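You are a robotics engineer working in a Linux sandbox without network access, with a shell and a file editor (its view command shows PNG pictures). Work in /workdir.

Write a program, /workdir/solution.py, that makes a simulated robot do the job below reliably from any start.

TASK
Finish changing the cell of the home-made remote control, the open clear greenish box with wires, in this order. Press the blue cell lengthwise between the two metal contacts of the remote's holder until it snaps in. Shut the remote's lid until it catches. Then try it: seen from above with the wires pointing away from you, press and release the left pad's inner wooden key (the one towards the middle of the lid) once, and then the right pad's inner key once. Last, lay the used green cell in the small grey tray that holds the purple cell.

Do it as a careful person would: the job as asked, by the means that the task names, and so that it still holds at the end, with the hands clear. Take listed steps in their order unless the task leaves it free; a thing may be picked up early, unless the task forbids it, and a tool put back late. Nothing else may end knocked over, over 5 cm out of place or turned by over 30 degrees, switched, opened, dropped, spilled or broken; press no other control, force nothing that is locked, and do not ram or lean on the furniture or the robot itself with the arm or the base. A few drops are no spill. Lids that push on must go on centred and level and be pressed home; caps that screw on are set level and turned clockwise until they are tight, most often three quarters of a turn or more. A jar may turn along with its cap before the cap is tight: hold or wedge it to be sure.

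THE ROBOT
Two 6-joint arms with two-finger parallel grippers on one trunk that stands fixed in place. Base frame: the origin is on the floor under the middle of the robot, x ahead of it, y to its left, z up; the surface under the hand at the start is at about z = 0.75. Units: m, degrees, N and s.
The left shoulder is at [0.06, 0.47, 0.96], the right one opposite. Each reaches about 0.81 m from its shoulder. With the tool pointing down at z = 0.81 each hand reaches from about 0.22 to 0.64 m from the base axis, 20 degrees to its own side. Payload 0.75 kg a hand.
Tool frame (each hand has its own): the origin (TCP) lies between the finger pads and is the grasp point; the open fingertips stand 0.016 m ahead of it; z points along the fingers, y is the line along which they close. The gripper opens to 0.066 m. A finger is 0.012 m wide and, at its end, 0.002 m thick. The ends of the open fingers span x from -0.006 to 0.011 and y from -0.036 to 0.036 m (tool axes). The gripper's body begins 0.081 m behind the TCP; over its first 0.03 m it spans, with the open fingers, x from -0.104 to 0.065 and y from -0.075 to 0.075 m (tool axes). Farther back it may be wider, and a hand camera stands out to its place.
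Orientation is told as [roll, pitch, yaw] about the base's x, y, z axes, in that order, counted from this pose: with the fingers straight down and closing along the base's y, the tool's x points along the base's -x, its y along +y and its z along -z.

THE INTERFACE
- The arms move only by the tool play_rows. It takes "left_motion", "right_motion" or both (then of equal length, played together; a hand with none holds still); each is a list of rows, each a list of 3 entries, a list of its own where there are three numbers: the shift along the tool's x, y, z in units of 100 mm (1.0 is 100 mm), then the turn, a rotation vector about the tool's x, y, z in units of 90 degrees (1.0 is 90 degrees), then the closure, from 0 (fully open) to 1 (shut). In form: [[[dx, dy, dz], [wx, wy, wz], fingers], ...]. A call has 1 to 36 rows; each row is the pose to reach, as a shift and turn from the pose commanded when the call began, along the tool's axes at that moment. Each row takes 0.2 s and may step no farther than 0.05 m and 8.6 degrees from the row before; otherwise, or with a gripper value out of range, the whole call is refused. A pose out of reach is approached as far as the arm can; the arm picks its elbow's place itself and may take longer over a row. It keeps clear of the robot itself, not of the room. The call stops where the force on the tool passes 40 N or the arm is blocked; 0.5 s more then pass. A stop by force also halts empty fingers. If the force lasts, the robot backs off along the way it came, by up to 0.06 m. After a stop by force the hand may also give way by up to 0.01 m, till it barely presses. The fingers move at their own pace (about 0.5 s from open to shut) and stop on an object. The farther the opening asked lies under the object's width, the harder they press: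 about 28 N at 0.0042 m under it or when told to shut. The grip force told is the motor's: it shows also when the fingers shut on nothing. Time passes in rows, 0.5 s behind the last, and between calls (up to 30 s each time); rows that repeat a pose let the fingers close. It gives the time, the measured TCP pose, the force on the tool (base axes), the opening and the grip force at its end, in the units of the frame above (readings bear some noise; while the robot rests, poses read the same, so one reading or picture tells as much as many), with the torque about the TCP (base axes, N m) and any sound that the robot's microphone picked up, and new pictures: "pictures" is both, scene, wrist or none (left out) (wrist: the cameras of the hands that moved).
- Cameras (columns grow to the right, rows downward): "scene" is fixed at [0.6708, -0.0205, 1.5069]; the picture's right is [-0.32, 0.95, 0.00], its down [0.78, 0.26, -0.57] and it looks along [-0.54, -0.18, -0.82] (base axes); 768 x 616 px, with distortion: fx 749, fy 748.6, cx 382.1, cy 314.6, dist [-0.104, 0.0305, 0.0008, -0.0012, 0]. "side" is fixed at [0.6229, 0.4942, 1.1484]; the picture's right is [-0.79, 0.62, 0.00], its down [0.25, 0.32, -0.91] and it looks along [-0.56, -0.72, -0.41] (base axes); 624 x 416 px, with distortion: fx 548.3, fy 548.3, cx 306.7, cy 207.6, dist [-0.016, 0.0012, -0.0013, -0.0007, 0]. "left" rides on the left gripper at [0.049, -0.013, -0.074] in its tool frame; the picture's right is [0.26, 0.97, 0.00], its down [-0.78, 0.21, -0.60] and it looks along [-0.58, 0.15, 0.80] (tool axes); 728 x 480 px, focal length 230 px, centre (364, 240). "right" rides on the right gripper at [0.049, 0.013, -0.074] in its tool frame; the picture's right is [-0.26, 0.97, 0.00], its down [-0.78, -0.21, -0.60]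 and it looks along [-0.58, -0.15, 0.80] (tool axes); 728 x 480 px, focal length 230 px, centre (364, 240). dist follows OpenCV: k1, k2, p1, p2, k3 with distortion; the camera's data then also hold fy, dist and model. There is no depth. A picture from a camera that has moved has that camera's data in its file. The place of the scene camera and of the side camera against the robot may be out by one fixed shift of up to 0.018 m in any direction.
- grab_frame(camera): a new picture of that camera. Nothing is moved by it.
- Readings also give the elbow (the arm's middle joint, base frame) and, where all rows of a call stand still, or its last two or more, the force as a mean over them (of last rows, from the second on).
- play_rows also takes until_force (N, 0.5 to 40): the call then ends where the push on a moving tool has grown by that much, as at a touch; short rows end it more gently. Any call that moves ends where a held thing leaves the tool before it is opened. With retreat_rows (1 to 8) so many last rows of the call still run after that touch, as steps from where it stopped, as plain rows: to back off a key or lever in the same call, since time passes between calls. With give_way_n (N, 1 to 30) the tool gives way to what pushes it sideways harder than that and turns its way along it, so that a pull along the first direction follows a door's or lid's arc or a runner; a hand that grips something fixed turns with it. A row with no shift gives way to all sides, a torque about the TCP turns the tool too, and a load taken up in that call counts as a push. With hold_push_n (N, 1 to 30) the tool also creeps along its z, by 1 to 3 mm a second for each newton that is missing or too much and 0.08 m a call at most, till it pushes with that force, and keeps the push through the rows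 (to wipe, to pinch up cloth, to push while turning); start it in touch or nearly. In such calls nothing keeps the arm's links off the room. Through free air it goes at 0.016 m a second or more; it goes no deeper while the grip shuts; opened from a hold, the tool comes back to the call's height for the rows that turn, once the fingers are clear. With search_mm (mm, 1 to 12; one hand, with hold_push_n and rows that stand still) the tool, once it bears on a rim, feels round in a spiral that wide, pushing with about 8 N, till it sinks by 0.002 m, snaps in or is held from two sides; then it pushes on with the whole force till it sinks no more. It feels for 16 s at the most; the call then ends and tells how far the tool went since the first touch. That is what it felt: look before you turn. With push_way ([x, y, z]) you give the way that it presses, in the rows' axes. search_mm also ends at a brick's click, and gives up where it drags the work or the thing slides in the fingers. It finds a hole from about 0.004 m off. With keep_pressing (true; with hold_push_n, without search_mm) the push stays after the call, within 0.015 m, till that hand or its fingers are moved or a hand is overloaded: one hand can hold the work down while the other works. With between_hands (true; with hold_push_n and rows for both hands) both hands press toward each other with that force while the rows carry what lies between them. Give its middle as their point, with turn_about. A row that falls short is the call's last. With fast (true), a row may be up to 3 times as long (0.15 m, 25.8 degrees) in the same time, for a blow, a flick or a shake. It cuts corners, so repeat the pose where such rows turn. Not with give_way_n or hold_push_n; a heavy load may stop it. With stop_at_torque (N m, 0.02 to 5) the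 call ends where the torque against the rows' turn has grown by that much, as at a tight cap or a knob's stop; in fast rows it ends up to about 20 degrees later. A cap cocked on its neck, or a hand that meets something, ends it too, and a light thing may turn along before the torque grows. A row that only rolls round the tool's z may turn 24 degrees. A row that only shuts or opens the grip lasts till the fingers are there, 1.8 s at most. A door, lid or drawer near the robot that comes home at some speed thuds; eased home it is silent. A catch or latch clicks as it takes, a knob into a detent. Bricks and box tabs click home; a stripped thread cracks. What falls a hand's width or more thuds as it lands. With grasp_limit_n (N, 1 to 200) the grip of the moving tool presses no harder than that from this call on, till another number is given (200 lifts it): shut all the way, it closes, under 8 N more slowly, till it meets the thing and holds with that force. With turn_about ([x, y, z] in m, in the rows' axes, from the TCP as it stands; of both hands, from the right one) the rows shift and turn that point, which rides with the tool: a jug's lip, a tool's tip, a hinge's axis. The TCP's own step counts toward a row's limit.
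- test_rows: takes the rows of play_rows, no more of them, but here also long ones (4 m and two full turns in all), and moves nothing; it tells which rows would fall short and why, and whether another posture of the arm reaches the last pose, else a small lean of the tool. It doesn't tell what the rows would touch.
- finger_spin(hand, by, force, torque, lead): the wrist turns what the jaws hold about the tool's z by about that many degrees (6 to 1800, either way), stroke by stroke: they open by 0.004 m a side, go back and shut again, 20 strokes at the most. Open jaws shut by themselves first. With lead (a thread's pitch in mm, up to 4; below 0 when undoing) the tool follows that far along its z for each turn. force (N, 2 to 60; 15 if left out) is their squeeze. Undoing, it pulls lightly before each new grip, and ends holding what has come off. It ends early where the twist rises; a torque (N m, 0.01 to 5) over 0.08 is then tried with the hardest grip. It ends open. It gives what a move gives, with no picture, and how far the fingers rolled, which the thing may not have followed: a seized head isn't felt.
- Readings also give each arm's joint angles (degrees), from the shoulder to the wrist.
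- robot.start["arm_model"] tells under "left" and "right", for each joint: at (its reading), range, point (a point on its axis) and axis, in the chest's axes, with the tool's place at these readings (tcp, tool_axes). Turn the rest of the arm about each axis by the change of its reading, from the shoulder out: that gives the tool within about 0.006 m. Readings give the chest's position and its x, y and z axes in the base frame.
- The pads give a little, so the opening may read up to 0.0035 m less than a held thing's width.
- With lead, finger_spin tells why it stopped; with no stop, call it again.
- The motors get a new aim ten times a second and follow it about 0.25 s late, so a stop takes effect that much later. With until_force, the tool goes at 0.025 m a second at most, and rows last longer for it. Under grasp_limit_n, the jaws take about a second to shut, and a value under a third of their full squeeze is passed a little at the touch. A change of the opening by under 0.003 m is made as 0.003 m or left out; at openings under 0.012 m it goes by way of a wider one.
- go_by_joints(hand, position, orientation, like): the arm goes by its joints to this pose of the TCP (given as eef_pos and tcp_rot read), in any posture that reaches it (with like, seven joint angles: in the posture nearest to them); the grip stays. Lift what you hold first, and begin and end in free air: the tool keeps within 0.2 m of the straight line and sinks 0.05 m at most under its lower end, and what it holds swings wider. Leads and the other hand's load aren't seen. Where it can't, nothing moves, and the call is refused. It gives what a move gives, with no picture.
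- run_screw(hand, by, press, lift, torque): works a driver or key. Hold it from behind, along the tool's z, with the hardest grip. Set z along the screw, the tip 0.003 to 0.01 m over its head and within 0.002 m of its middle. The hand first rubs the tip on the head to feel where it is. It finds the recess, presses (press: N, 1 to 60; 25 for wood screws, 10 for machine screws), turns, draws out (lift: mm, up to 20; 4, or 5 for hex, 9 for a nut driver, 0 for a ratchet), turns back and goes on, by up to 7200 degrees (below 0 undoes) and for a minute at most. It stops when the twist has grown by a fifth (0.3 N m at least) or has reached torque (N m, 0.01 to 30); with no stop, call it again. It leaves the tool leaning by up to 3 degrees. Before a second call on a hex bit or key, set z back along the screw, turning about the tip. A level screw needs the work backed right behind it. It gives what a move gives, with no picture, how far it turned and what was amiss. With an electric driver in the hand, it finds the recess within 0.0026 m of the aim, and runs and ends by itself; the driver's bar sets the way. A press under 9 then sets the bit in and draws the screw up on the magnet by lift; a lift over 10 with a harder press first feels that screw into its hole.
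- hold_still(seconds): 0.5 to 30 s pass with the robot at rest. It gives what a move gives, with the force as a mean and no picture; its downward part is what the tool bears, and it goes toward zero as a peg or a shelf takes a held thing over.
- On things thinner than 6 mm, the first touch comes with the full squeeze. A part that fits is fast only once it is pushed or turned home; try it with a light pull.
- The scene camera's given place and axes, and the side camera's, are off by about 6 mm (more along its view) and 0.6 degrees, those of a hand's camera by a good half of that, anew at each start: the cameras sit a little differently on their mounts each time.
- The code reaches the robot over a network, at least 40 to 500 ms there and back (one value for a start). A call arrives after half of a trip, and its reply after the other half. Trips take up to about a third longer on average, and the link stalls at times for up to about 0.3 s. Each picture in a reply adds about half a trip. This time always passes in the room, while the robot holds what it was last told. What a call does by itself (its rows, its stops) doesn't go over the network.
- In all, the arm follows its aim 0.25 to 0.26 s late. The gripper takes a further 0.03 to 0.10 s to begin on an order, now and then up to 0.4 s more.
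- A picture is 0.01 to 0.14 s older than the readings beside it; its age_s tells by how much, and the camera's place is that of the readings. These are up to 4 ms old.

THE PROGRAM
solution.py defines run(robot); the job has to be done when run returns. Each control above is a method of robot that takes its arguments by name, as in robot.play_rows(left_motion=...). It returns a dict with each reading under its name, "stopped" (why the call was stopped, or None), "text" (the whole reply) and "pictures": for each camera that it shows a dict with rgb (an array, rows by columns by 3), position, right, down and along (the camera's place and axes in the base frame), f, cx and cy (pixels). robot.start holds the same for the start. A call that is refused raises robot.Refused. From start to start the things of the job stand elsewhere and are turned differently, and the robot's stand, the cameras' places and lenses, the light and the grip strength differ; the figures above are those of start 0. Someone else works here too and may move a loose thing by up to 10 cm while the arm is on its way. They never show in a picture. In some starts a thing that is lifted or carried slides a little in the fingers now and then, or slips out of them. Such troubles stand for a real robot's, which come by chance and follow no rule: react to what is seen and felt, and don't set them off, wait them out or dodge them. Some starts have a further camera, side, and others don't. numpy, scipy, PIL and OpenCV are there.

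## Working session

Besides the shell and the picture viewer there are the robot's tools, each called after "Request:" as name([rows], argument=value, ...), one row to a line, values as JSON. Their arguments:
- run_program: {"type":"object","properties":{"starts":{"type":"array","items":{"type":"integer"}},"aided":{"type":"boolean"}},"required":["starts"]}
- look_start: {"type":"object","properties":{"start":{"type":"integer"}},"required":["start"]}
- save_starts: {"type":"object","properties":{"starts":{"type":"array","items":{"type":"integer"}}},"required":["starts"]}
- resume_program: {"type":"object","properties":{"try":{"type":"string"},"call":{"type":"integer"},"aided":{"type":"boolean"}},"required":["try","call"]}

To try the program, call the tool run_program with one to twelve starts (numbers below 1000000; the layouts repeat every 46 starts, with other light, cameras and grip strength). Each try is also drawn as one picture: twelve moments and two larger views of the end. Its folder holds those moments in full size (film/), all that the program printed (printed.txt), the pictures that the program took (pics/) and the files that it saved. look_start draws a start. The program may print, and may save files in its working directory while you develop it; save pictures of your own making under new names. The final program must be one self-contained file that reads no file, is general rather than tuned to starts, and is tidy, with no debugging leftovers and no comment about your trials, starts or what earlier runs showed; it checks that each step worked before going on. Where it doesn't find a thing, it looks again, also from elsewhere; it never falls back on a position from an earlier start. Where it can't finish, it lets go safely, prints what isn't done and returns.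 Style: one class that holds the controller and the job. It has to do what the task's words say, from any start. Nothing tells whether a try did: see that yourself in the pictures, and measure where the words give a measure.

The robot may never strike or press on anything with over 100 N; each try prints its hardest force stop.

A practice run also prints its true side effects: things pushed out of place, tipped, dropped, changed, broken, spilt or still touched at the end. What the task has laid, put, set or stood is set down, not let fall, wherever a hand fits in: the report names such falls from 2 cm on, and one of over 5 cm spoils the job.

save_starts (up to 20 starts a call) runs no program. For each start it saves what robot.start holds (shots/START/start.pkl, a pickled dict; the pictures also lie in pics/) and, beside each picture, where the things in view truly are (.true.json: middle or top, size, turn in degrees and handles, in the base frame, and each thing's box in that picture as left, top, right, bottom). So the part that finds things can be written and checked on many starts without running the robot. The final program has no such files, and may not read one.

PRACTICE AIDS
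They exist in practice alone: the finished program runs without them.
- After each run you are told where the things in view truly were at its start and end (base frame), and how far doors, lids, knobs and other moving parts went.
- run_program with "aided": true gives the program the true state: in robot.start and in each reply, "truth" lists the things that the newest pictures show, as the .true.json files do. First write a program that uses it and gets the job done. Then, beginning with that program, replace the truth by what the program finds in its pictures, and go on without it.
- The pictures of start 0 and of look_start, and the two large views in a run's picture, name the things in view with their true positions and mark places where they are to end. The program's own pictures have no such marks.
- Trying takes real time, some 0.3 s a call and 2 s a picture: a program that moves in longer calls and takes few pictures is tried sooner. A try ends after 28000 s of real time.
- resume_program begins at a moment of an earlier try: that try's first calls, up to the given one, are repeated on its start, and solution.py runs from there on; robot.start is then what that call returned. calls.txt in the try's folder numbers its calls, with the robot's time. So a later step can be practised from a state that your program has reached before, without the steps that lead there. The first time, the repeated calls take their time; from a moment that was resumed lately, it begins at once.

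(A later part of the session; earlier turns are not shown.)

```bash
cd /workdir; cat build.sh; ls; wc -l src/*
```

```text
#!/bin/bash
cd /workdir; cat src/*.py > lib.py; if [ -n "$1" ]; then cat lib.py "$@" > solution.py; else cp lib.py solution.py; fi; python -m py_compile solution.py
__pycache__
arm.py
ba.pkl
ba.py
base.py
build.sh
c1.py
c2.py
c3.py
c4.py
c5.py
c6.py
dbg.py
dep.py
dg.sh
e3.py
e4.py
e5.py
e9.py
ed.py
fing2.py
flags.py
geo.py
h1.py
h2.py
h3.py
ins.py
ins2.py
l1.py
l2.py
l3.py
l4.py
lag.pkl
lags.py
lags2.py
leadprof.pkl
leadviews.pkl
lg.py
lib.py
lid.pkl
m0.py
m1.py
mem.txt
mkleads.py
mkmodels.py
model.pkl
nf.py
old
pa.py
picks.pkl
pics
q1.py
q2.py
q3.py
q4.py
red.py
refine.log
refine.py
refine2.py
res.py
rlid.py
rtray.py
runs
s1.py
s10.py
s11.py
s2.py
s3.py
s4.py
s5.py
s6.py
s7.py
s8.py
s9.py
seg.sh
sheet.py
shots
show.py
shutviews.pkl
solution.py
src
start0
t1.py
t10.py
t2.py
t3.py
t4.py
t5.py
t6.py
t7.py
t8.py
t9.py
taps.py
top.py
top2.py
tr1.py
tr2.py
tray.pkl
v
views.pkl
views.py
vis.py
x1.py
x10.py
x11.py
x12.py
x13.py
x14.py
x15.py
x16.py
x17.py
x18.py
x19.py
x2.py
x20.py
x21.py
x22.py
x23.py
x24.py
x25.py
x26.py
x3.py
x9.py
   56 src/10_geometry.py
   90 src/20_pictures.py
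   60 src/25_fingers.py
  115 src/30_cells.py
  185 src/35_align.py
   51 src/37_models.py
   91 src/38_models.py
  140 src/40_arm.py
  145 src/50_plan.py
  819 src/60_job.py
 1752 total
```

```bash
cd /workdir; cat src/10_geometry.py src/20_pictures.py src/25_fingers.py src/30_cells.py
```

```text
from colorsys import rgb_to_hsv
from itertools import cycle, islice
from types import SimpleNamespace

import cv2
import numpy as np
from scipy.ndimage import map_coordinates, uniform_filter1d
from scipy.spatial import ConvexHull, cKDTree
from scipy.spatial.transform import Rotation

inv = np.linalg.inv
norm = np.linalg.norm

TABLE = 0.75
WORK_AREA = ((0.17, 0.78), (-0.42, 0.42))


# ---------------------------------------------------------------- poses (4x4, metres, radians)

def rigid(shift=(0, 0, 0), turn=(0, 0, 0)):
    """A pose from a shift and a rotation vector."""
    pose = np.eye(4)
    pose[:3, :3] = cv2.Rodrigues(np.array(turn, float))[0]
    pose[:3, 3] = shift
    return pose


def frame(origin, z, x):
    """The pose with this z axis whose x axis lies nearest to x."""
    pose = rigid(origin)
    y = unit(np.cross(z, x))
    pose[:3, :3] = np.array([np.cross(y, unit(z)), y, unit(z)]).T
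    return pose


def carry(pose, points):
    return np.asarray(points, float) @ pose[:3, :3].T + pose[:3, 3]


def rotvec(pose):
    return Rotation.from_matrix(pose[:3, :3]).as_rotvec()


def unit(vector):
    return np.asarray(vector, float) / (norm(vector, axis=-1, keepdims=True) + 1e-12)


def turned(pose, turn, about):
    """The pose turned by a rotation vector about a point, both in the outer frame."""
    return rigid(about, turn) @ rigid(-np.asarray(about)) @ pose


def mm(*values):
    return np.array(values, float) / 1000


# ---------------------------------------------------------------- pictures

def view_of(shot):
    """A picture with its camera; free marks the pixels that the fingers leave."""
    rgb = np.asarray(shot['rgb'])[..., :3].astype(np.float32)
    return SimpleNamespace(
        rgb=rgb, free=np.ones(rgb.shape[:2], np.float32), pose=frame(shot['position'], shot['along'], shot['right']),
        focal=np.array([shot['f'], shot.get('fy') or shot['f']]), centre=np.array([shot['cx'], shot['cy']]) - 0.5,
        dist=shot.get('dist'))


def distort(view, xy):
    if view.dist is None:
        return xy
    k1, k2, p1, p2, k3 = view.dist
    x, y = xy[..., 0], xy[..., 1]
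    r2 = np.minimum(x * x + y * y, 1.5)
    radial = 1 + r2 * (k1 + r2 * (k2 + r2 * k3))
    return np.stack([x * radial + 2 * p1 * x * y + p2 * (r2 + 2 * x * x),
                     y * radial + p1 * (r2 + 2 * y * y) + 2 * p2 * x * y], -1)


def project(view, points):
    """Pixels of points given in the camera's frame."""
    return distort(view, points[..., :2] / np.maximum(points[..., 2:], 0.005)) * view.focal + view.centre


def rays_of(view, pixels):
    seen = (np.asarray(pixels, float) - view.centre) / view.focal
    xy = seen
    for _ in range(0 if view.dist is None else 5):
        xy = xy + seen - distort(view, xy)
    return np.concatenate([xy, np.ones_like(xy[..., :1])], -1)


def on_level(view, pixels, height):
    """Where the rays of these pixels meet a level plane."""
    rays = rays_of(view, pixels) @ view.pose[:3, :3].T
    return view.pose[:3, 3] + rays * (height - view.pose[2, 3]) / np.minimum(rays[..., 2:], -0.02)


def blur(image, sigma):
    return cv2.GaussianBlur(image, (0, 0), sigma)


def sample(image, pixels):
    """Values between the pixels; zero outside the picture."""
    return map_coordinates(image, [pixels[..., 1], pixels[..., 0]], order=1)


def find_edges(image, pixels, normals, reach):
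    """Along each normal, the place of the steepest rise and its slope."""
    steps = np.arange(-reach - 1, reach + 1.01, 0.5)
    slope = 2 * np.gradient(sample(image, pixels[:, None] + normals[:, None] * steps[:, None]), axis=1)
    best = (slope * np.exp(-0.3 * (steps / reach) ** 2))[:, 2:-2].argmax(1) + 2
    before, peak, after = (slope[np.arange(len(best)), best + k] for k in (-1, 0, 1))
    shift = np.clip(0.25 * (before - after) / np.minimum(before - 2 * peak + after, -1e-9), -0.5, 0.5)
    return pixels + normals * (steps[best] + shift)[:, None], peak


def fit_edges(outline, pictures, spread, least, reaches, values=None):
    """Fits the values that outline(values) turns into pixels and normals, one pair for each picture.

    The values are drawn towards zero as spread allows; an edge counts from the slope least on.
    Gives the values, the share of the visible outline that lies on an edge, and the share that is visible.
    """
    values = np.zeros(len(spread)) if values is None else values
    for reach in reaches:
        lines = outline(values)
        found = [find_edges(image, *line, reach) for (image, _), line in zip(pictures, lines)]
        edges, slope = (np.concatenate(part) for part in zip(*found))
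        visible = np.concatenate([sample(free, line[0]) for (_, free), line in zip(pictures, lines)]) > 0.99
        normals = np.concatenate([line[1] for line in lines])
        trust = visible * np.clip(slope / least - 0.5, 0, 1)

        def misses(trial):
            return ((np.concatenate([line[0] for line in outline(trial)]) - edges) * normals).sum(1)

        miss = misses(values)
        jacobian = np.array([(misses(values + 0.02 * step) - miss) / 0.02 for step in np.diag(spread)]).T
        change = np.zeros(len(spread))
        for _ in range(4):
            weight = trust / (1 + ((miss + jacobian @ change) / (0.3 * reach)) ** 2)
            weighted = jacobian.T * weight
            change = -np.linalg.solve(weighted @ jacobian + np.eye(len(spread)), weighted @ miss + values / spread)
        values = values + change * spread
    close = np.abs(miss + jacobian @ change) < 1.2
    return values, (trust * close).sum() / max(visible.sum(), 1), visible.mean()


# ---------------------------------------------------------------- fingers (tool frame in mm, y counted from the opening)

TIP = mm(5, 0, 15.3)
FINGER_HULLS = (
    [(0, 0, 15.3), (10, 0, 15.3), (10, 2, 15.3), (0, 2, 15.3), (-25, 6, -53), (22, 5, -30), (19, 20, -26), (-14, 20, -26)],
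    [(x, y, z) for y in (5, 25.5) for x, z in ((22, -33), (28, -42), (31, -50), (30, -58), (26, -72), (-25, -55), (-25, -72))])
FINGER_EDGES = (((0, 0, 15.3), (-24.7, 6.8, -52.5), 1, np.linspace(0.04, 0.85, 16)),
                ((10, 0.85, 15.3), (17.5, 17.7, -22.5), -1, np.linspace(0.03, 0.42, 10)),
                ((10, 0.2, 15.3), (0, 0, 15.3), 1, np.linspace(0.25, 0.75, 4)))


def finger_points(points, opening, side):
    return (np.array(points) / 1000 + [0, opening / 2, 0]) * [1, side, 1]


def mask_out(view, pixels):
    outline = cv2.convexHull(np.rint(pixels).astype(np.int32))
    cv2.fillConvexPoly(view.free, outline, 0)
    cv2.polylines(view.free, [outline], True, 0, 5)


def mask_fingers(view, mount, opening):
    for side in (1, -1):
        for hull in FINGER_HULLS:
            mask_out(view, project(view, carry(mount, finger_points(hull, opening, side))))


def fit_mount(views, openings, mount):
    """The tool's pose in its camera's frame, from the outlines of the dark fingers on a bright ground."""
    near = np.sign(inv(mount)[1, 3])
    samples = []
    for opening in openings:
        rows = [(a + share * (b - a), 0.02 * (b - a), side * outward)
                for side in (1, -1) for index, (*ends, outward, shares) in enumerate(FINGER_EDGES)
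                if index < 2 or side != near or opening > 0.06
                for a, b in [finger_points(ends, opening, side)] for share in shares]
        samples.append([np.array(column) for column in zip(*rows)])

    def outline(values):
        pose = mount @ rigid(values[:3], values[3:])
        lines = []
        for view, (points, steps, outward) in zip(views, samples):
            pixels = project(view, carry(pose, points))
            along = unit(project(view, carry(pose, points + steps)) - pixels)
            lines.append((pixels, along[:, ::-1] * [-1, 1] * outward[:, None]))
        return lines

    pictures = [(blur(view.rgb.mean(2), 0.8), view.free) for view in views]
    soft = [blur(np.log(image + 20), 2.5) for image, _ in pictures]

    def contrast(values):
        return sum((sample(image, pixels + 4 * normals) - sample(image, pixels - 4 * normals)).sum()
                   for image, (pixels, normals) in zip(soft, outline(values)))

    span = np.arange(-0.009, 0.0091, 0.002)
    coarse = max((np.array([x, y, z, 0, 0, 0]) for x in span for y in span for z in span), key=contrast)
    values, share, _ = fit_edges(outline, pictures, np.array([0.003] * 3 + [0.006] * 3), 3.0, (8, 5, 3, 3), coarse)
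    return mount @ rigid(values[:3], values[3:]), share


# ---------------------------------------------------------------- cells (a cell's x axis runs along it, to its plus end)

CELL_LENGTH, CELL_RADIUS = 0.0476, 0.00655
HALO = 0.3  # pixels by which blur widens a cell
TINTS = {'blue': (-1, 0, 1), 'green': (-0.5, 1, -0.5)}
HUES = {'blue': (198, 232), 'green': (110, 165), 'purple': (238, 290)}


def tint(view, colour):
    """How strongly each pixel shows a cell's colour."""
    return view.rgb @ np.array(TINTS[colour], np.float32) / (view.rgb.sum(2) + 120)


def without_cell(view, colour):
    """The picture with the broad patches of a cell's colour masked out."""
    patches = (blur(tint(view, colour), 1.0) > 0.12).astype(np.uint8)
    for operation, size in ((cv2.MORPH_OPEN, 7), (cv2.MORPH_CLOSE, 9), (cv2.MORPH_DILATE, 7)):
        patches = cv2.morphologyEx(patches, operation, np.ones((size, size)))
    return SimpleNamespace(**{**vars(view), 'free': view.free * (1 - patches)})


def has_colour(view, place, colour):
    """Whether the more vivid half of a cell at place has the hue of this colour."""
    points = mm(*[(x, y, 0) for x in range(-20, 21, 2) for y in range(-4, 5, 2)])
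    pixels = project(view, carry(inv(view.pose) @ place, points))
    pixels = pixels[sample(view.free, pixels) > 0.99]
    if len(pixels) < 10:
        return False
    rgb = np.stack([sample(view.rgb[..., k], pixels) for k in range(3)], -1)
    chroma = np.ptp(rgb, axis=1) / (rgb.sum(1) + 120)
    vivid = chroma >= np.median(chroma)
    return chroma[vivid].mean() > 0.07 and HUES[colour][0] < 360 * rgb_to_hsv(*rgb[vivid].mean(0))[0] < HUES[colour][1]


def cell_outline(view, place):
    """Pixels and inward normals of the outline of a cell at place (camera frame)."""
    middle, axis = place[:3, 3], place[:3, 0]
    toward = (middle @ axis) * axis - middle
    limb = np.arccos(min(CELL_RADIUS / norm(toward), 0.99))
    toward = unit(toward)
    across = np.cross(axis, toward)
    runs = [(np.linspace(-0.46, 0.46, 14), np.full(14, side * limb)) for side in (1, -1)]
    for end in (0.5, -0.5):
        faces_us = end * (middle @ axis + end * CELL_LENGTH) < 0
        arc = np.linspace(-0.7, 0.7, 9)
        runs.append((np.full(9, end), np.pi + arc * (np.pi - limb) if faces_us else arc * limb))
    pixels, normals = [], []
    for shares, angles in runs:
        points = middle + np.outer(shares * CELL_LENGTH, axis)
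        points += CELL_RADIUS * (np.outer(np.cos(angles), toward) + np.outer(np.sin(angles), across))
        pixels.append(project(view, points))
        normals.append(unit(np.gradient(pixels[-1], axis=0))[:, ::-1] * [-1, 1])
    pixels, normals = np.concatenate(pixels), np.concatenate(normals)
    return pixels, normals * np.sign(((pixels.mean(0) - pixels) * normals).sum(1))[:, None]


def fit_cell(views, colour, guess, spread, reaches=(8, 5, 3, 2, 2)):
    """Refines a cell's pose; spread tells how far it may shift along its three axes and turn about y and z."""
    def pose(values):
        return guess @ rigid(values[:3], (0, *values[3:5]))

    def outline(values):
        lines = [cell_outline(view, inv(view.pose) @ pose(values)) for view in views]
        return [(pixels - (HALO + values[5]) * inward, inward) for pixels, inward in lines]

    def without_print(view):
        size = 1 + 2 * round(0.002 * view.focal[0] / norm(guess[:3, 3] - view.pose[:3, 3]))
        return cv2.morphologyEx(blur(view.rgb @ np.float32(TINTS[colour]), 0.7), cv2.MORPH_CLOSE, np.ones((size, size)))

    pictures = [(without_print(view), view.free) for view in views]
    values, share, visible = fit_edges(outline, pictures, np.array([*spread, HALO]), 3.5, reaches)
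    return pose(values), share, visible


def level_cell(middle, axis, up=(0, 0, 1)):
    """A cell's pose with its x axis along axis and its z axis as near to up as that allows."""
    return frame(middle, np.cross(axis, np.cross(up, axis)), axis)


def groove_lead(view, cell):
    """By how much the blue cell glints more near its +x end than near the other; only the plus end has a groove that does."""
    place = inv(view.pose) @ cell
    middle, axis = place[:3, 3], place[:3, 0]
    toward = unit((middle @ axis) * axis - middle)
    along, angles = np.arange(-27, 27.1, 0.25) / 1000, np.linspace(-0.9, 0.9, 19)[:, None, None]
    ring = np.cos(angles) * toward + np.sin(angles) * np.cross(axis, toward)
    pixels = project(view, middle + along[:, None] * axis + CELL_RADIUS * ring)
    light = sample(np.log(view.rgb[..., :2].sum(2) + 60), pixels)
    sleeve = sample(tint(view, 'blue') * view.free, pixels) > 0.15
    ridge = np.maximum(0, light[:, 6:-6] - np.maximum(light[:, :-12], light[:, 12:])) * sleeve[:, :-12] * sleeve[:, 12:]
    glint = np.sqrt((ridge ** 2).mean(0))
    return glint[-34:].max() - glint[:34].max()


def cells_in(view, colour):
    """Poses of the cells of this colour in the picture, the clearest first."""
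    tints = {name: blur(tint(view, name), 1.0) for name in TINTS}
    patches = (tints[colour] > 0.07) & (tints[colour] == np.max(list(tints.values()), axis=0))
    patches = cv2.morphologyEx(patches * view.free, cv2.MORPH_CLOSE, np.ones((5, 5)))
    count, labels, stats, _ = cv2.connectedComponentsWithStats(patches.astype(np.uint8))
    found = []
    for label in np.nonzero(stats[1:count, cv2.CC_STAT_AREA] > 40)[0] + 1:
        points = on_level(view, np.argwhere(labels == label)[:, ::-1], TABLE + 0.007)
        middle = points.mean(0)
        _, widths, axes = np.linalg.svd((points - middle) / np.sqrt(len(points) / 12), full_matrices=False)
        if not (0.02 < widths[0] < 0.09 and all(low < at < high for at, (low, high) in zip(middle, WORK_AREA))):
            continue
        reach = max(4, round(0.006 * view.focal[0] / norm(middle - view.pose[:3, 3])))
        pose, share, visible = fit_cell([view], colour, level_cell(middle, axes[0]), (0.008, 0.008, 0.008, 0.08, 0.2),
                                        (reach, reach, 3, 2, 2))
        if share > 0.6 and visible > 0.4 and has_colour(view, pose, colour):
            found.append((share * np.sqrt(visible), pose))
    return [pose for _, pose in sorted(found, key=lambda one: -one[0])]
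```

```bash
cd /workdir; cat src/35_align.py; cut -c1-160 src/37_models.py | head -30; cut -c1-160 src/38_models.py | tail -50
```

```text
# ---------------------------------------------------------------- drawn models and their match with a picture

TABLE_COLOUR = (58, 58, 56)


def parts_of(boxes, wires):
    """The corners (m), widths (m) and colours of boxes and wires given in mm, from the bottom up."""
    parts = []
    for x0, x1, y0, y1, z0, z1, top, side in boxes:
        ring = [(x0, y0), (x1, y0), (x1, y1), (x0, y1)]
        parts.append((z1, [(x, y, z1) for x, y in ring], 0, top))
        for a, b in zip(ring, ring[1:] + ring[:1]) if side else ():
            parts.append((z0 + 0.01 * z1, [(*a, z0), (*b, z0), (*b, z1), (*a, z1)], 0, side))
    for width, colour, points in wires:
        points = np.array(points, float).reshape(-1, 3)
        for _ in range(2):
            a, b = points[:-1], points[1:]
            inner = np.stack([0.75 * a + 0.25 * b, 0.25 * a + 0.75 * b], 1).reshape(-1, 3)[1:-1]
            points = np.vstack([points[:1], inner, points[-1:]])
            parts.append(((a[2] + b[2] + width) / 2, [a, b, b, a], width, colour))
            if width > 1.9:
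                parts.append(((a[2] + b[2] - width) / 2, [a, b, b, a], width + 1, np.multiply(colour, 0.45)))
    _, corners, widths, colours = zip(*sorted(parts, key=lambda part: part[0]))
    return mm(*corners), mm(*widths), np.array(colours, float)


def rim_of(x0, x1, y0, y1, z, corner=4):
    """The points of a wire round a rectangle."""
    ring = np.array([(x1, y0), (x1, y1), (x0, y1), (x0, y0)], float)
    points = [point + corner * unit(other - point) for k, point in enumerate(ring) for other in (ring[k - 1], point, ring[k - 3])]
    return [(x, y, z) for x, y in [((x0 + x1) / 2, y0), *points, ((x0 + x1) / 2, y0)]]


def box_corners(x0, x1, y0, y1, z0, z1):
    return mm(*[(x, y, z) for x in (x0, x1) for y in (y0, y1) for z in (z0, z1)])


def model_of(hull, *layers):
    """A model to paint layer over layer, and to compare inside the outline of hull."""
    corners, widths, colours = (np.concatenate(column) for column in zip(*layers))
    return SimpleNamespace(hull=hull, corners=corners, widths=widths, paints=np.c_[colours, corners[..., 2].mean(1)].tolist())


def draw(view, model, place, window, fine=3):
    """Colours, heights and mask of the model at place (camera frame) in a window of the picture."""
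    def spots(points):
        return np.clip(((project(view, points) - window.origin) * window.scale + 0.5) * fine - 0.5, -2e4, 2e4)

    corners = carry(place, model.corners)
    along = corners[:, 1] - corners[:, 0]
    across = unit(np.cross(along, corners[:, 0])) * model.widths[:, None] / 2
    along = unit(along) * model.widths[:, None] / 8
    corners += across[:, None] * [[1], [1], [-1], [-1]] + along[:, None] * [[-1], [1], [1], [-1]]
    canvas = np.empty((window.size[1] * fine, window.size[0] * fine, 4), np.float32)
    canvas[:] = (*TABLE_COLOUR, 0)
    for quad, paint in zip(np.rint(spots(corners) * 16).astype(np.int32), model.paints):
        cv2.fillConvexPoly(canvas, quad, paint, 8, 4)
    canvas = cv2.resize(canvas, window.size, interpolation=cv2.INTER_AREA)
    mask = np.zeros(canvas.shape[:2], np.float32)
    cv2.fillConvexPoly(mask, cv2.convexHull(np.rint(spots(carry(place, model.hull)) / fine).astype(np.int32)), 1)
    return canvas[..., :3], canvas[..., 3], mask


def features(rgb):
    """Brightness and two colour contrasts, all but free of the light's strength."""
    total = rgb.sum(-1) + 60
    red, green, blue = np.moveaxis(rgb, -1, 0)
    return np.stack([0.5 * np.log(total), 4 * (red - green) / total, 2 * (red + green - 2 * blue) / total], -1).astype(np.float32)


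def detail(image, mask, sigma=0.9):
    """The band of detail of an image inside a mask."""
    fine, coarse = (blur(image * mask[..., None], s) / (blur(mask, s)[..., None] + 1e-3) for s in (sigma, 4 * sigma))
    return fine - coarse


def window_of(view, model, place, grain):
    """The part of the picture round the model, resampled to about grain metres a pixel."""
    hull = carry(place, model.hull)
    if hull[:, 2].min() < 0.02:
        return None
    scale = min(1.0, hull[:, 2].mean() / view.focal[0] / grain)
    pixels = project(view, hull)
    origin = np.maximum(pixels.min(0) - 6 / scale, 0).round()
    size = tuple(int(n) for n in (np.minimum(pixels.max(0) + 6 / scale, view.rgb.shape[1::-1]) - origin) * scale)
    if min(size) < 12:
        return None
    warp = np.array([[1 / scale, 0, origin[0]], [0, 1 / scale, origin[1]]])
    rgb, free = (cv2.warpAffine(image, warp, size, flags=cv2.INTER_LINEAR | cv2.WARP_INVERSE_MAP)
                 for image in (view.rgb if scale > 0.9 else blur(view.rgb, 0.45 / scale), view.free))
    return SimpleNamespace(origin=origin, size=size, scale=scale, rgb=rgb, free=(free > 0.99).astype(np.float32))


def align(view, model, guess, spread, grains=(0.002, 0.001, 0.0005), start=None, steps=6):
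    """Moves the model from guess till its drawing matches the picture; gives its pose and the correlation.

    spread tells how far the guess may be off, along and about the model's axes.
    """
    expected = inv(view.pose) @ guess
    place = expected if start is None else inv(view.pose) @ start
    stiffness = 1 / np.asarray(spread) ** 2
    score = 0.0
    for grain in grains:
        window = window_of(view, model, place, grain)
        if window is None:
            return guess, 0.0
        real = features(window.rgb)
        rays = rays_of(view, np.stack(np.meshgrid(*map(np.arange, window.size)), -1) / window.scale + window.origin)
        for _ in range(steps):
            rgb, height, mask = draw(view, model, place, window)
            mask *= window.free
            use = mask > 0
            if use.sum() < 100:
                return guess, 0.0
            made, seen = detail(features(blur(rgb, 0.6)), mask), detail(real, mask)[use]
            made *= np.sqrt((seen ** 2).sum(0) / ((made[use] ** 2).sum(0) + 1e-9)).clip(0.4, 1.5)
            gx, gy = (np.gradient(made, axis=axis)[use] for axis in (1, 0))
            made, ray = made[use], rays[use]
            depth = (cv2.dilate(height, np.ones((3, 3)))[use] + place[:3, 2] @ place[:3, 3]) / (ray @ place[:3, 2])
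            slope = np.stack([gx, gy, -gx * ray[:, :1] - gy * ray[:, 1:2]], -1) @ place[:3, :3]
            slope *= (view.focal[0] * window.scale / depth)[:, None, None]
            jacobian = np.concatenate([slope, np.cross(carry(inv(place), ray * depth[:, None])[:, None], slope)], -1)
            miss = ((made - seen) ** 2).sum(1)
            weight = cv2.erode(mask, np.ones((3, 3)))[use] / (1 + miss / (4 * np.median(miss) + 1e-9)) / (12 * miss.mean() + 1e-9)
            weighted = (jacobian * weight[:, None, None]).reshape(-1, 6).T
            offset = inv(place) @ expected
            step = np.linalg.solve(weighted @ jacobian.reshape(-1, 6) + np.diag(stiffness),
                                   weighted @ (made - seen).ravel() + stiffness * np.r_[offset[:3, 3], rotvec(offset)])
            place = place @ rigid(1.3 * step[:3], 1.3 * step[3:])
            score = float((made * seen).sum() / (norm(made) * norm(seen) + 1e-9))
            if max(norm(step[:3]), 0.04 * norm(step[3:])) < grain / 25:
                break
    return view.pose @ place, score


def flattened(view, level, grain):
    """A level grid over the work area, with the picture's colour at each point and whether it is in sight."""
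    grid = np.stack(np.meshgrid(*(np.arange(*span, grain) for span in WORK_AREA), level, indexing='ij'), -1)[:, :, 0]
    points = carry(inv(view.pose), grid)
    pixels = project(view, points)
    free = (sample(view.free, pixels) > 0.99) & (points[..., 2] > 0.4 * norm(points, axis=-1))
    rgb = cv2.remap(blur(view.rgb, 1.0), pixels.astype(np.float32), None, cv2.INTER_LINEAR, borderMode=cv2.BORDER_REPLICATE)
    return grid, rgb, free.astype(np.float32)


def bare_table(view):
    """Points of the work area, whether each is in sight, and whether it shows anything but the bare table."""
    grid, rgb, free = flattened(view, TABLE, 0.003)
    ground = cv2.medianBlur(rgb.astype(np.uint8), 41).astype(np.float32)
    contrast = features(rgb) - features(ground)
    pale = ground.mean(2) > 1.8 * np.median(ground[free > 0])
    taken = (contrast[..., 0] > 0.12) | (norm(contrast[..., 1:], axis=-1) > 0.15) | pale
    return grid.reshape(-1, 3), free.ravel() > 0, taken.ravel()


def candidates(view, model, count=5, grain=0.003):
    """Likely poses of a model that lies on the table: its top view is turned and laid over the flattened picture."""
    grid, rgb, free = flattened(view, TABLE + 0.008, grain)
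    flat = detail(features(rgb), free) * free[..., None]
    half = int(norm(model.hull[:, :2], axis=1).max() / grain)
    above = SimpleNamespace(focal=np.full(2, 1 / grain), centre=np.full(2, half), dist=None)
    window = SimpleNamespace(origin=0, scale=1, size=(2 * half + 1,) * 2)
    best, yaws = np.zeros(free.shape, np.float32), np.zeros(free.shape)
    for yaw in np.radians(np.arange(0, 360, 8)):
        rgb, _, mask = draw(above, model, inv(frame((0, 0, 1.008), (0, 0, -1), (0, 1, 0))) @ rigid(turn=(0, 0, yaw)), window)
        top = detail(features(rgb), mask) * mask[..., None]
        match = sum(cv2.filter2D(flat[..., k], -1, top[..., k], borderType=cv2.BORDER_CONSTANT) for k in range(3)) / norm(top)
        energy = cv2.filter2D((flat ** 2).sum(-1), -1, mask, borderType=cv2.BORDER_CONSTANT)
        match /= np.sqrt(np.maximum(energy, 0) + 0.1 * norm(top) ** 2)
        yaws[match > best] = yaw
        best = np.maximum(best, match)
    peaks = np.argwhere((best == cv2.dilate(best, np.ones((7, 7)))) & (best > 0.1))
    peaks = sorted(peaks, key=lambda peak: -best[tuple(peak)])[:count]
    return [rigid((*grid[i, j, :2], TABLE), (0, 0, yaws[i, j])) for i, j in peaks]


def search(view, model, guesses, rated):
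    """The model's best pose anywhere in the picture; rated(pose, correlation) gives the pose with its score."""
    spread = [0.02] * 3 + [0.1] * 3
    rough = [rated(*align(view, model, guess, spread, (0.004, 0.002))) for guess in [*guesses, *candidates(view, model)]]
    found = [rated(*align(view, model, pose, spread, (0.002, 0.001))) for pose, _ in sorted(rough, key=lambda one: -one[1])[:2]]
    return max(found, key=lambda one: one[1], default=(None, 0.0))


# ---------------------------------------------------------------- the remote and the tray (mm)
# The remote's x axis points to the right and its y axis towards the wires; z counts from its underside.
# A box is (x0, x1, y0, y1, z0, z1, top colour, side colour), a wire is (width, colour, points).

FLOOR, WALL, RIM, SWITCH = (143, 154, 158), (82, 87, 70), (157, 163, 138), (49, 50, 55)
SWITCH_SIDE, PLUNGER, WOOD, WOOD_SIDE = (36, 30, 24), (214, 67, 48), (191, 175, 127), (63, 55, 33)
FOIL, FOIL_SIDE, RED, TEAL = (187, 187, 196), (67, 62, 51), (176, 84, 74), (41, 84, 111)
VIOLET, DARK, KNUCKLE, RIM_SHADE = (86, 59, 97), (56, 60, 64), (179, 183, 163), (116, 122, 94)

BOX_PARTS = parts_of([
    (-50.1, 48.4, -37.5, 33.3, 0, 0.6, WALL, None), (-47.6, 46.2, -35.4, 31, 0, 1, FLOOR, None),
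    (-49.2, -47.8, -36.7, 32.7, 2, 14, RIM_SHADE, WALL), (46, 47.6, -36.6, 32.6, 2, 14, RIM_SHADE, WALL),
    (-49.1, 47.5, -36.7, -35.5, 2, 14, RIM_SHADE, WALL), (-49, 47.5, 31.4, 33.4, 2, 14, RIM_SHADE, WALL),
    (-41.1, -28.7, -10.6, -4.8, 2, 11.6, SWITCH, SWITCH_SIDE), (-21.4, -15.7, -3.9, 8.5, 2, 10.9, SWITCH, SWITCH_SIDE),
    (-47.3, -41.5, 3, 15.5, 2, 12, SWITCH, SWITCH_SIDE), (-35.9, -23.2, 15.6, 21.9, 2, 11.8, SWITCH, SWITCH_SIDE),
    (25.4, 38.1, -10, -4.6, 2, 11.5, SWITCH, SWITCH_SIDE), (19.3, 25.4, 2.7, 15.3, 2, 11.8, SWITCH, SWITCH_SIDE),
    (40.2, 46, -2.7, 9.8, 2, 11.3, SWITCH, SWITCH_SIDE), (31.3, 44.3, 17.1, 23.1, 2, 10.3, SWITCH, SWITCH_SIDE),
    (-30.6, 31.4, -14.5, -12.3, 2, 10, WOOD, WOOD_SIDE), (-30.5, 31.3, -32, -29.7, 2, 10.3, WOOD, WOOD_SIDE),
    (-32.4, -32, -28.7, -13.3, 2, 10.4, WOOD, WOOD_SIDE), (-31.4, -25.5, -29.9, -15.1, 2, 12, FOIL, FOIL_SIDE),
    (25.8, 32.1, -28.9, -13.8, 2, 11.8, FOIL, FOIL_SIDE), (-29.1, -14.8, -38.7, -37.1, 0, 13.5, KNUCKLE, None),
    (-9.9, -5.8, -39.7, -37.2, 0, 13.2, KNUCKLE, None), (1.1, 5.3, -39.7, -37.1, 0, 13.2, KNUCKLE, None),
    (13.1, 27.2, -38.7, -37.1, 0, 13.5, KNUCKLE, None), (-40.6, -30.3, 4.3, 13.5, 0, 4, DARK, None),
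    (30.6, 39.6, 2.1, 14.9, 0, 5.4, DARK, None), (-2.3, 7.2, 33.4, 36.3, 0, 11.3, KNUCKLE, None),
    (33, 35.7, -8.9, -5.6, 0, 13.5, PLUNGER, None), (41.9, 45.2, 4.7, 7.2, 0, 12.6, PLUNGER, None),
    (20.7, 24.2, 5.1, 7.9, 0, 12.8, PLUNGER, None), (34.1, 36.8, 18.8, 22.1, 0, 12.7, PLUNGER, None),
    (-33.9, -31, -9.4, -5.9, 0, 13.2, PLUNGER, None), (-20.3, -16.9, 3.5, 6.4, 0, 12.9, PLUNGER, None),
    (-46.7, -43.5, 5.2, 8.1, 0, 12.9, PLUNGER, None), (-33.3, -30.7, 17.8, 21, 0, 12.7, PLUNGER, None),
], [
    (1.9, TEAL, [(-32.3, -25.5, 6.2), (-38.3, -29.1, 9.5), (-44.8, -26.8, 11.8), (-44.4, -19.9, 14.8), (-34.3, -14.1, 16.1),
     (-20.4, -10, 16), (-16, 0, 15.6), (-11.3, 5, 15.9), (6.6, 9, 14.7), (19.8, 10.3, 13.5)]),
BERTHS = {
    'remote': SimpleNamespace(
        places=[rigid(SEAT + mm(0, 0, 12))], lifts=mm(22, 12, 5, 0), lead=mm(0, 20, 0),
        tolerance=mm(2, 1.6, 1.4), floor=0.012, gap=0.019),
    'tray': SimpleNamespace(
        places=[rigid(mm(0, -0.5, 12), (0, 0, yaw)) for yaw in (0, np.pi)], lifts=mm(28, 14, 0), lead=0,
        tolerance=mm(5, 2.5, 3), floor=0, gap=0.019)}


def on_holder(cell):
    """Whether a cell (remote's frame) lies so that it can be pressed home."""
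    return abs(cell[0, 0]) > 0.94 and all(np.abs(cell[:3, 3] - SEAT) < mm(5, 4, 13))


def is_seated(cell):
    return on_holder(cell) and abs(cell[2, 0]) < 0.08 and cell[2, 3] < SEAT[2] + 0.0013


def leads_over(view, place, ridges):
    """Points where a lead lies across these pale ridges of a thing; it shows as a dark or coloured gap in them."""
    lines = [np.linspace(a, b, int(norm(b - a) / 0.0005)) for a, b in ridges]
    strips = np.vstack([line[:, None] + np.outer(mm(-0.8, -0.4, 0, 0.4, 0.8), np.cross((0, 0, 1), unit(line[-1] - line[0])))
                        for line in lines])
    pixels = project(view, carry(inv(view.pose) @ place, strips))
    seen = sample(view.free, pixels).min(1) > 0.99
    rgb = np.stack([sample(view.rgb[..., k], pixels) for k in range(3)], -1)[seen]
    rgb /= np.median(rgb.max(1), axis=0)
    pale = uniform_filter1d((rgb.min(2) - np.ptp(rgb, axis=2)).max(1), 5)
    return np.vstack(lines)[seen][pale < 0.55 * np.median(pale)]


def lid_pose(angle):
    """Takes points of the shut lid to where they are when it is open by angle."""
    return turned(np.eye(4), (angle, 0, 0), HINGE)


def lid_point(angle, radius, out):
    """A point between the two pads, so far from the hinge and so far out from the lid's underside."""
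    return carry(lid_pose(angle), HINGE + (CATCH[0], radius, out))


def remote_model(lid):
    """The remote with its lid open by this angle; once that is nearly shut, the cell is in its holder."""
    hull, layers = box_corners(-51, 49.5, -40, 35, 0, 14), [BOX_PARTS]
    if lid < LID_AJAR:
        hull = np.vstack([hull, carry(lid_pose(lid), box_corners(-53, 53, -6, 28, 26, 27))])
        layers = [(*BOX_PARTS[:2], 0.6 * BOX_PARTS[2] + 0.4 * np.array(LID_HAZE)), CELL_PARTS]
    return model_of(hull, *layers, (carry(lid_pose(lid), LID_PARTS[0]), *LID_PARTS[1:]))
```

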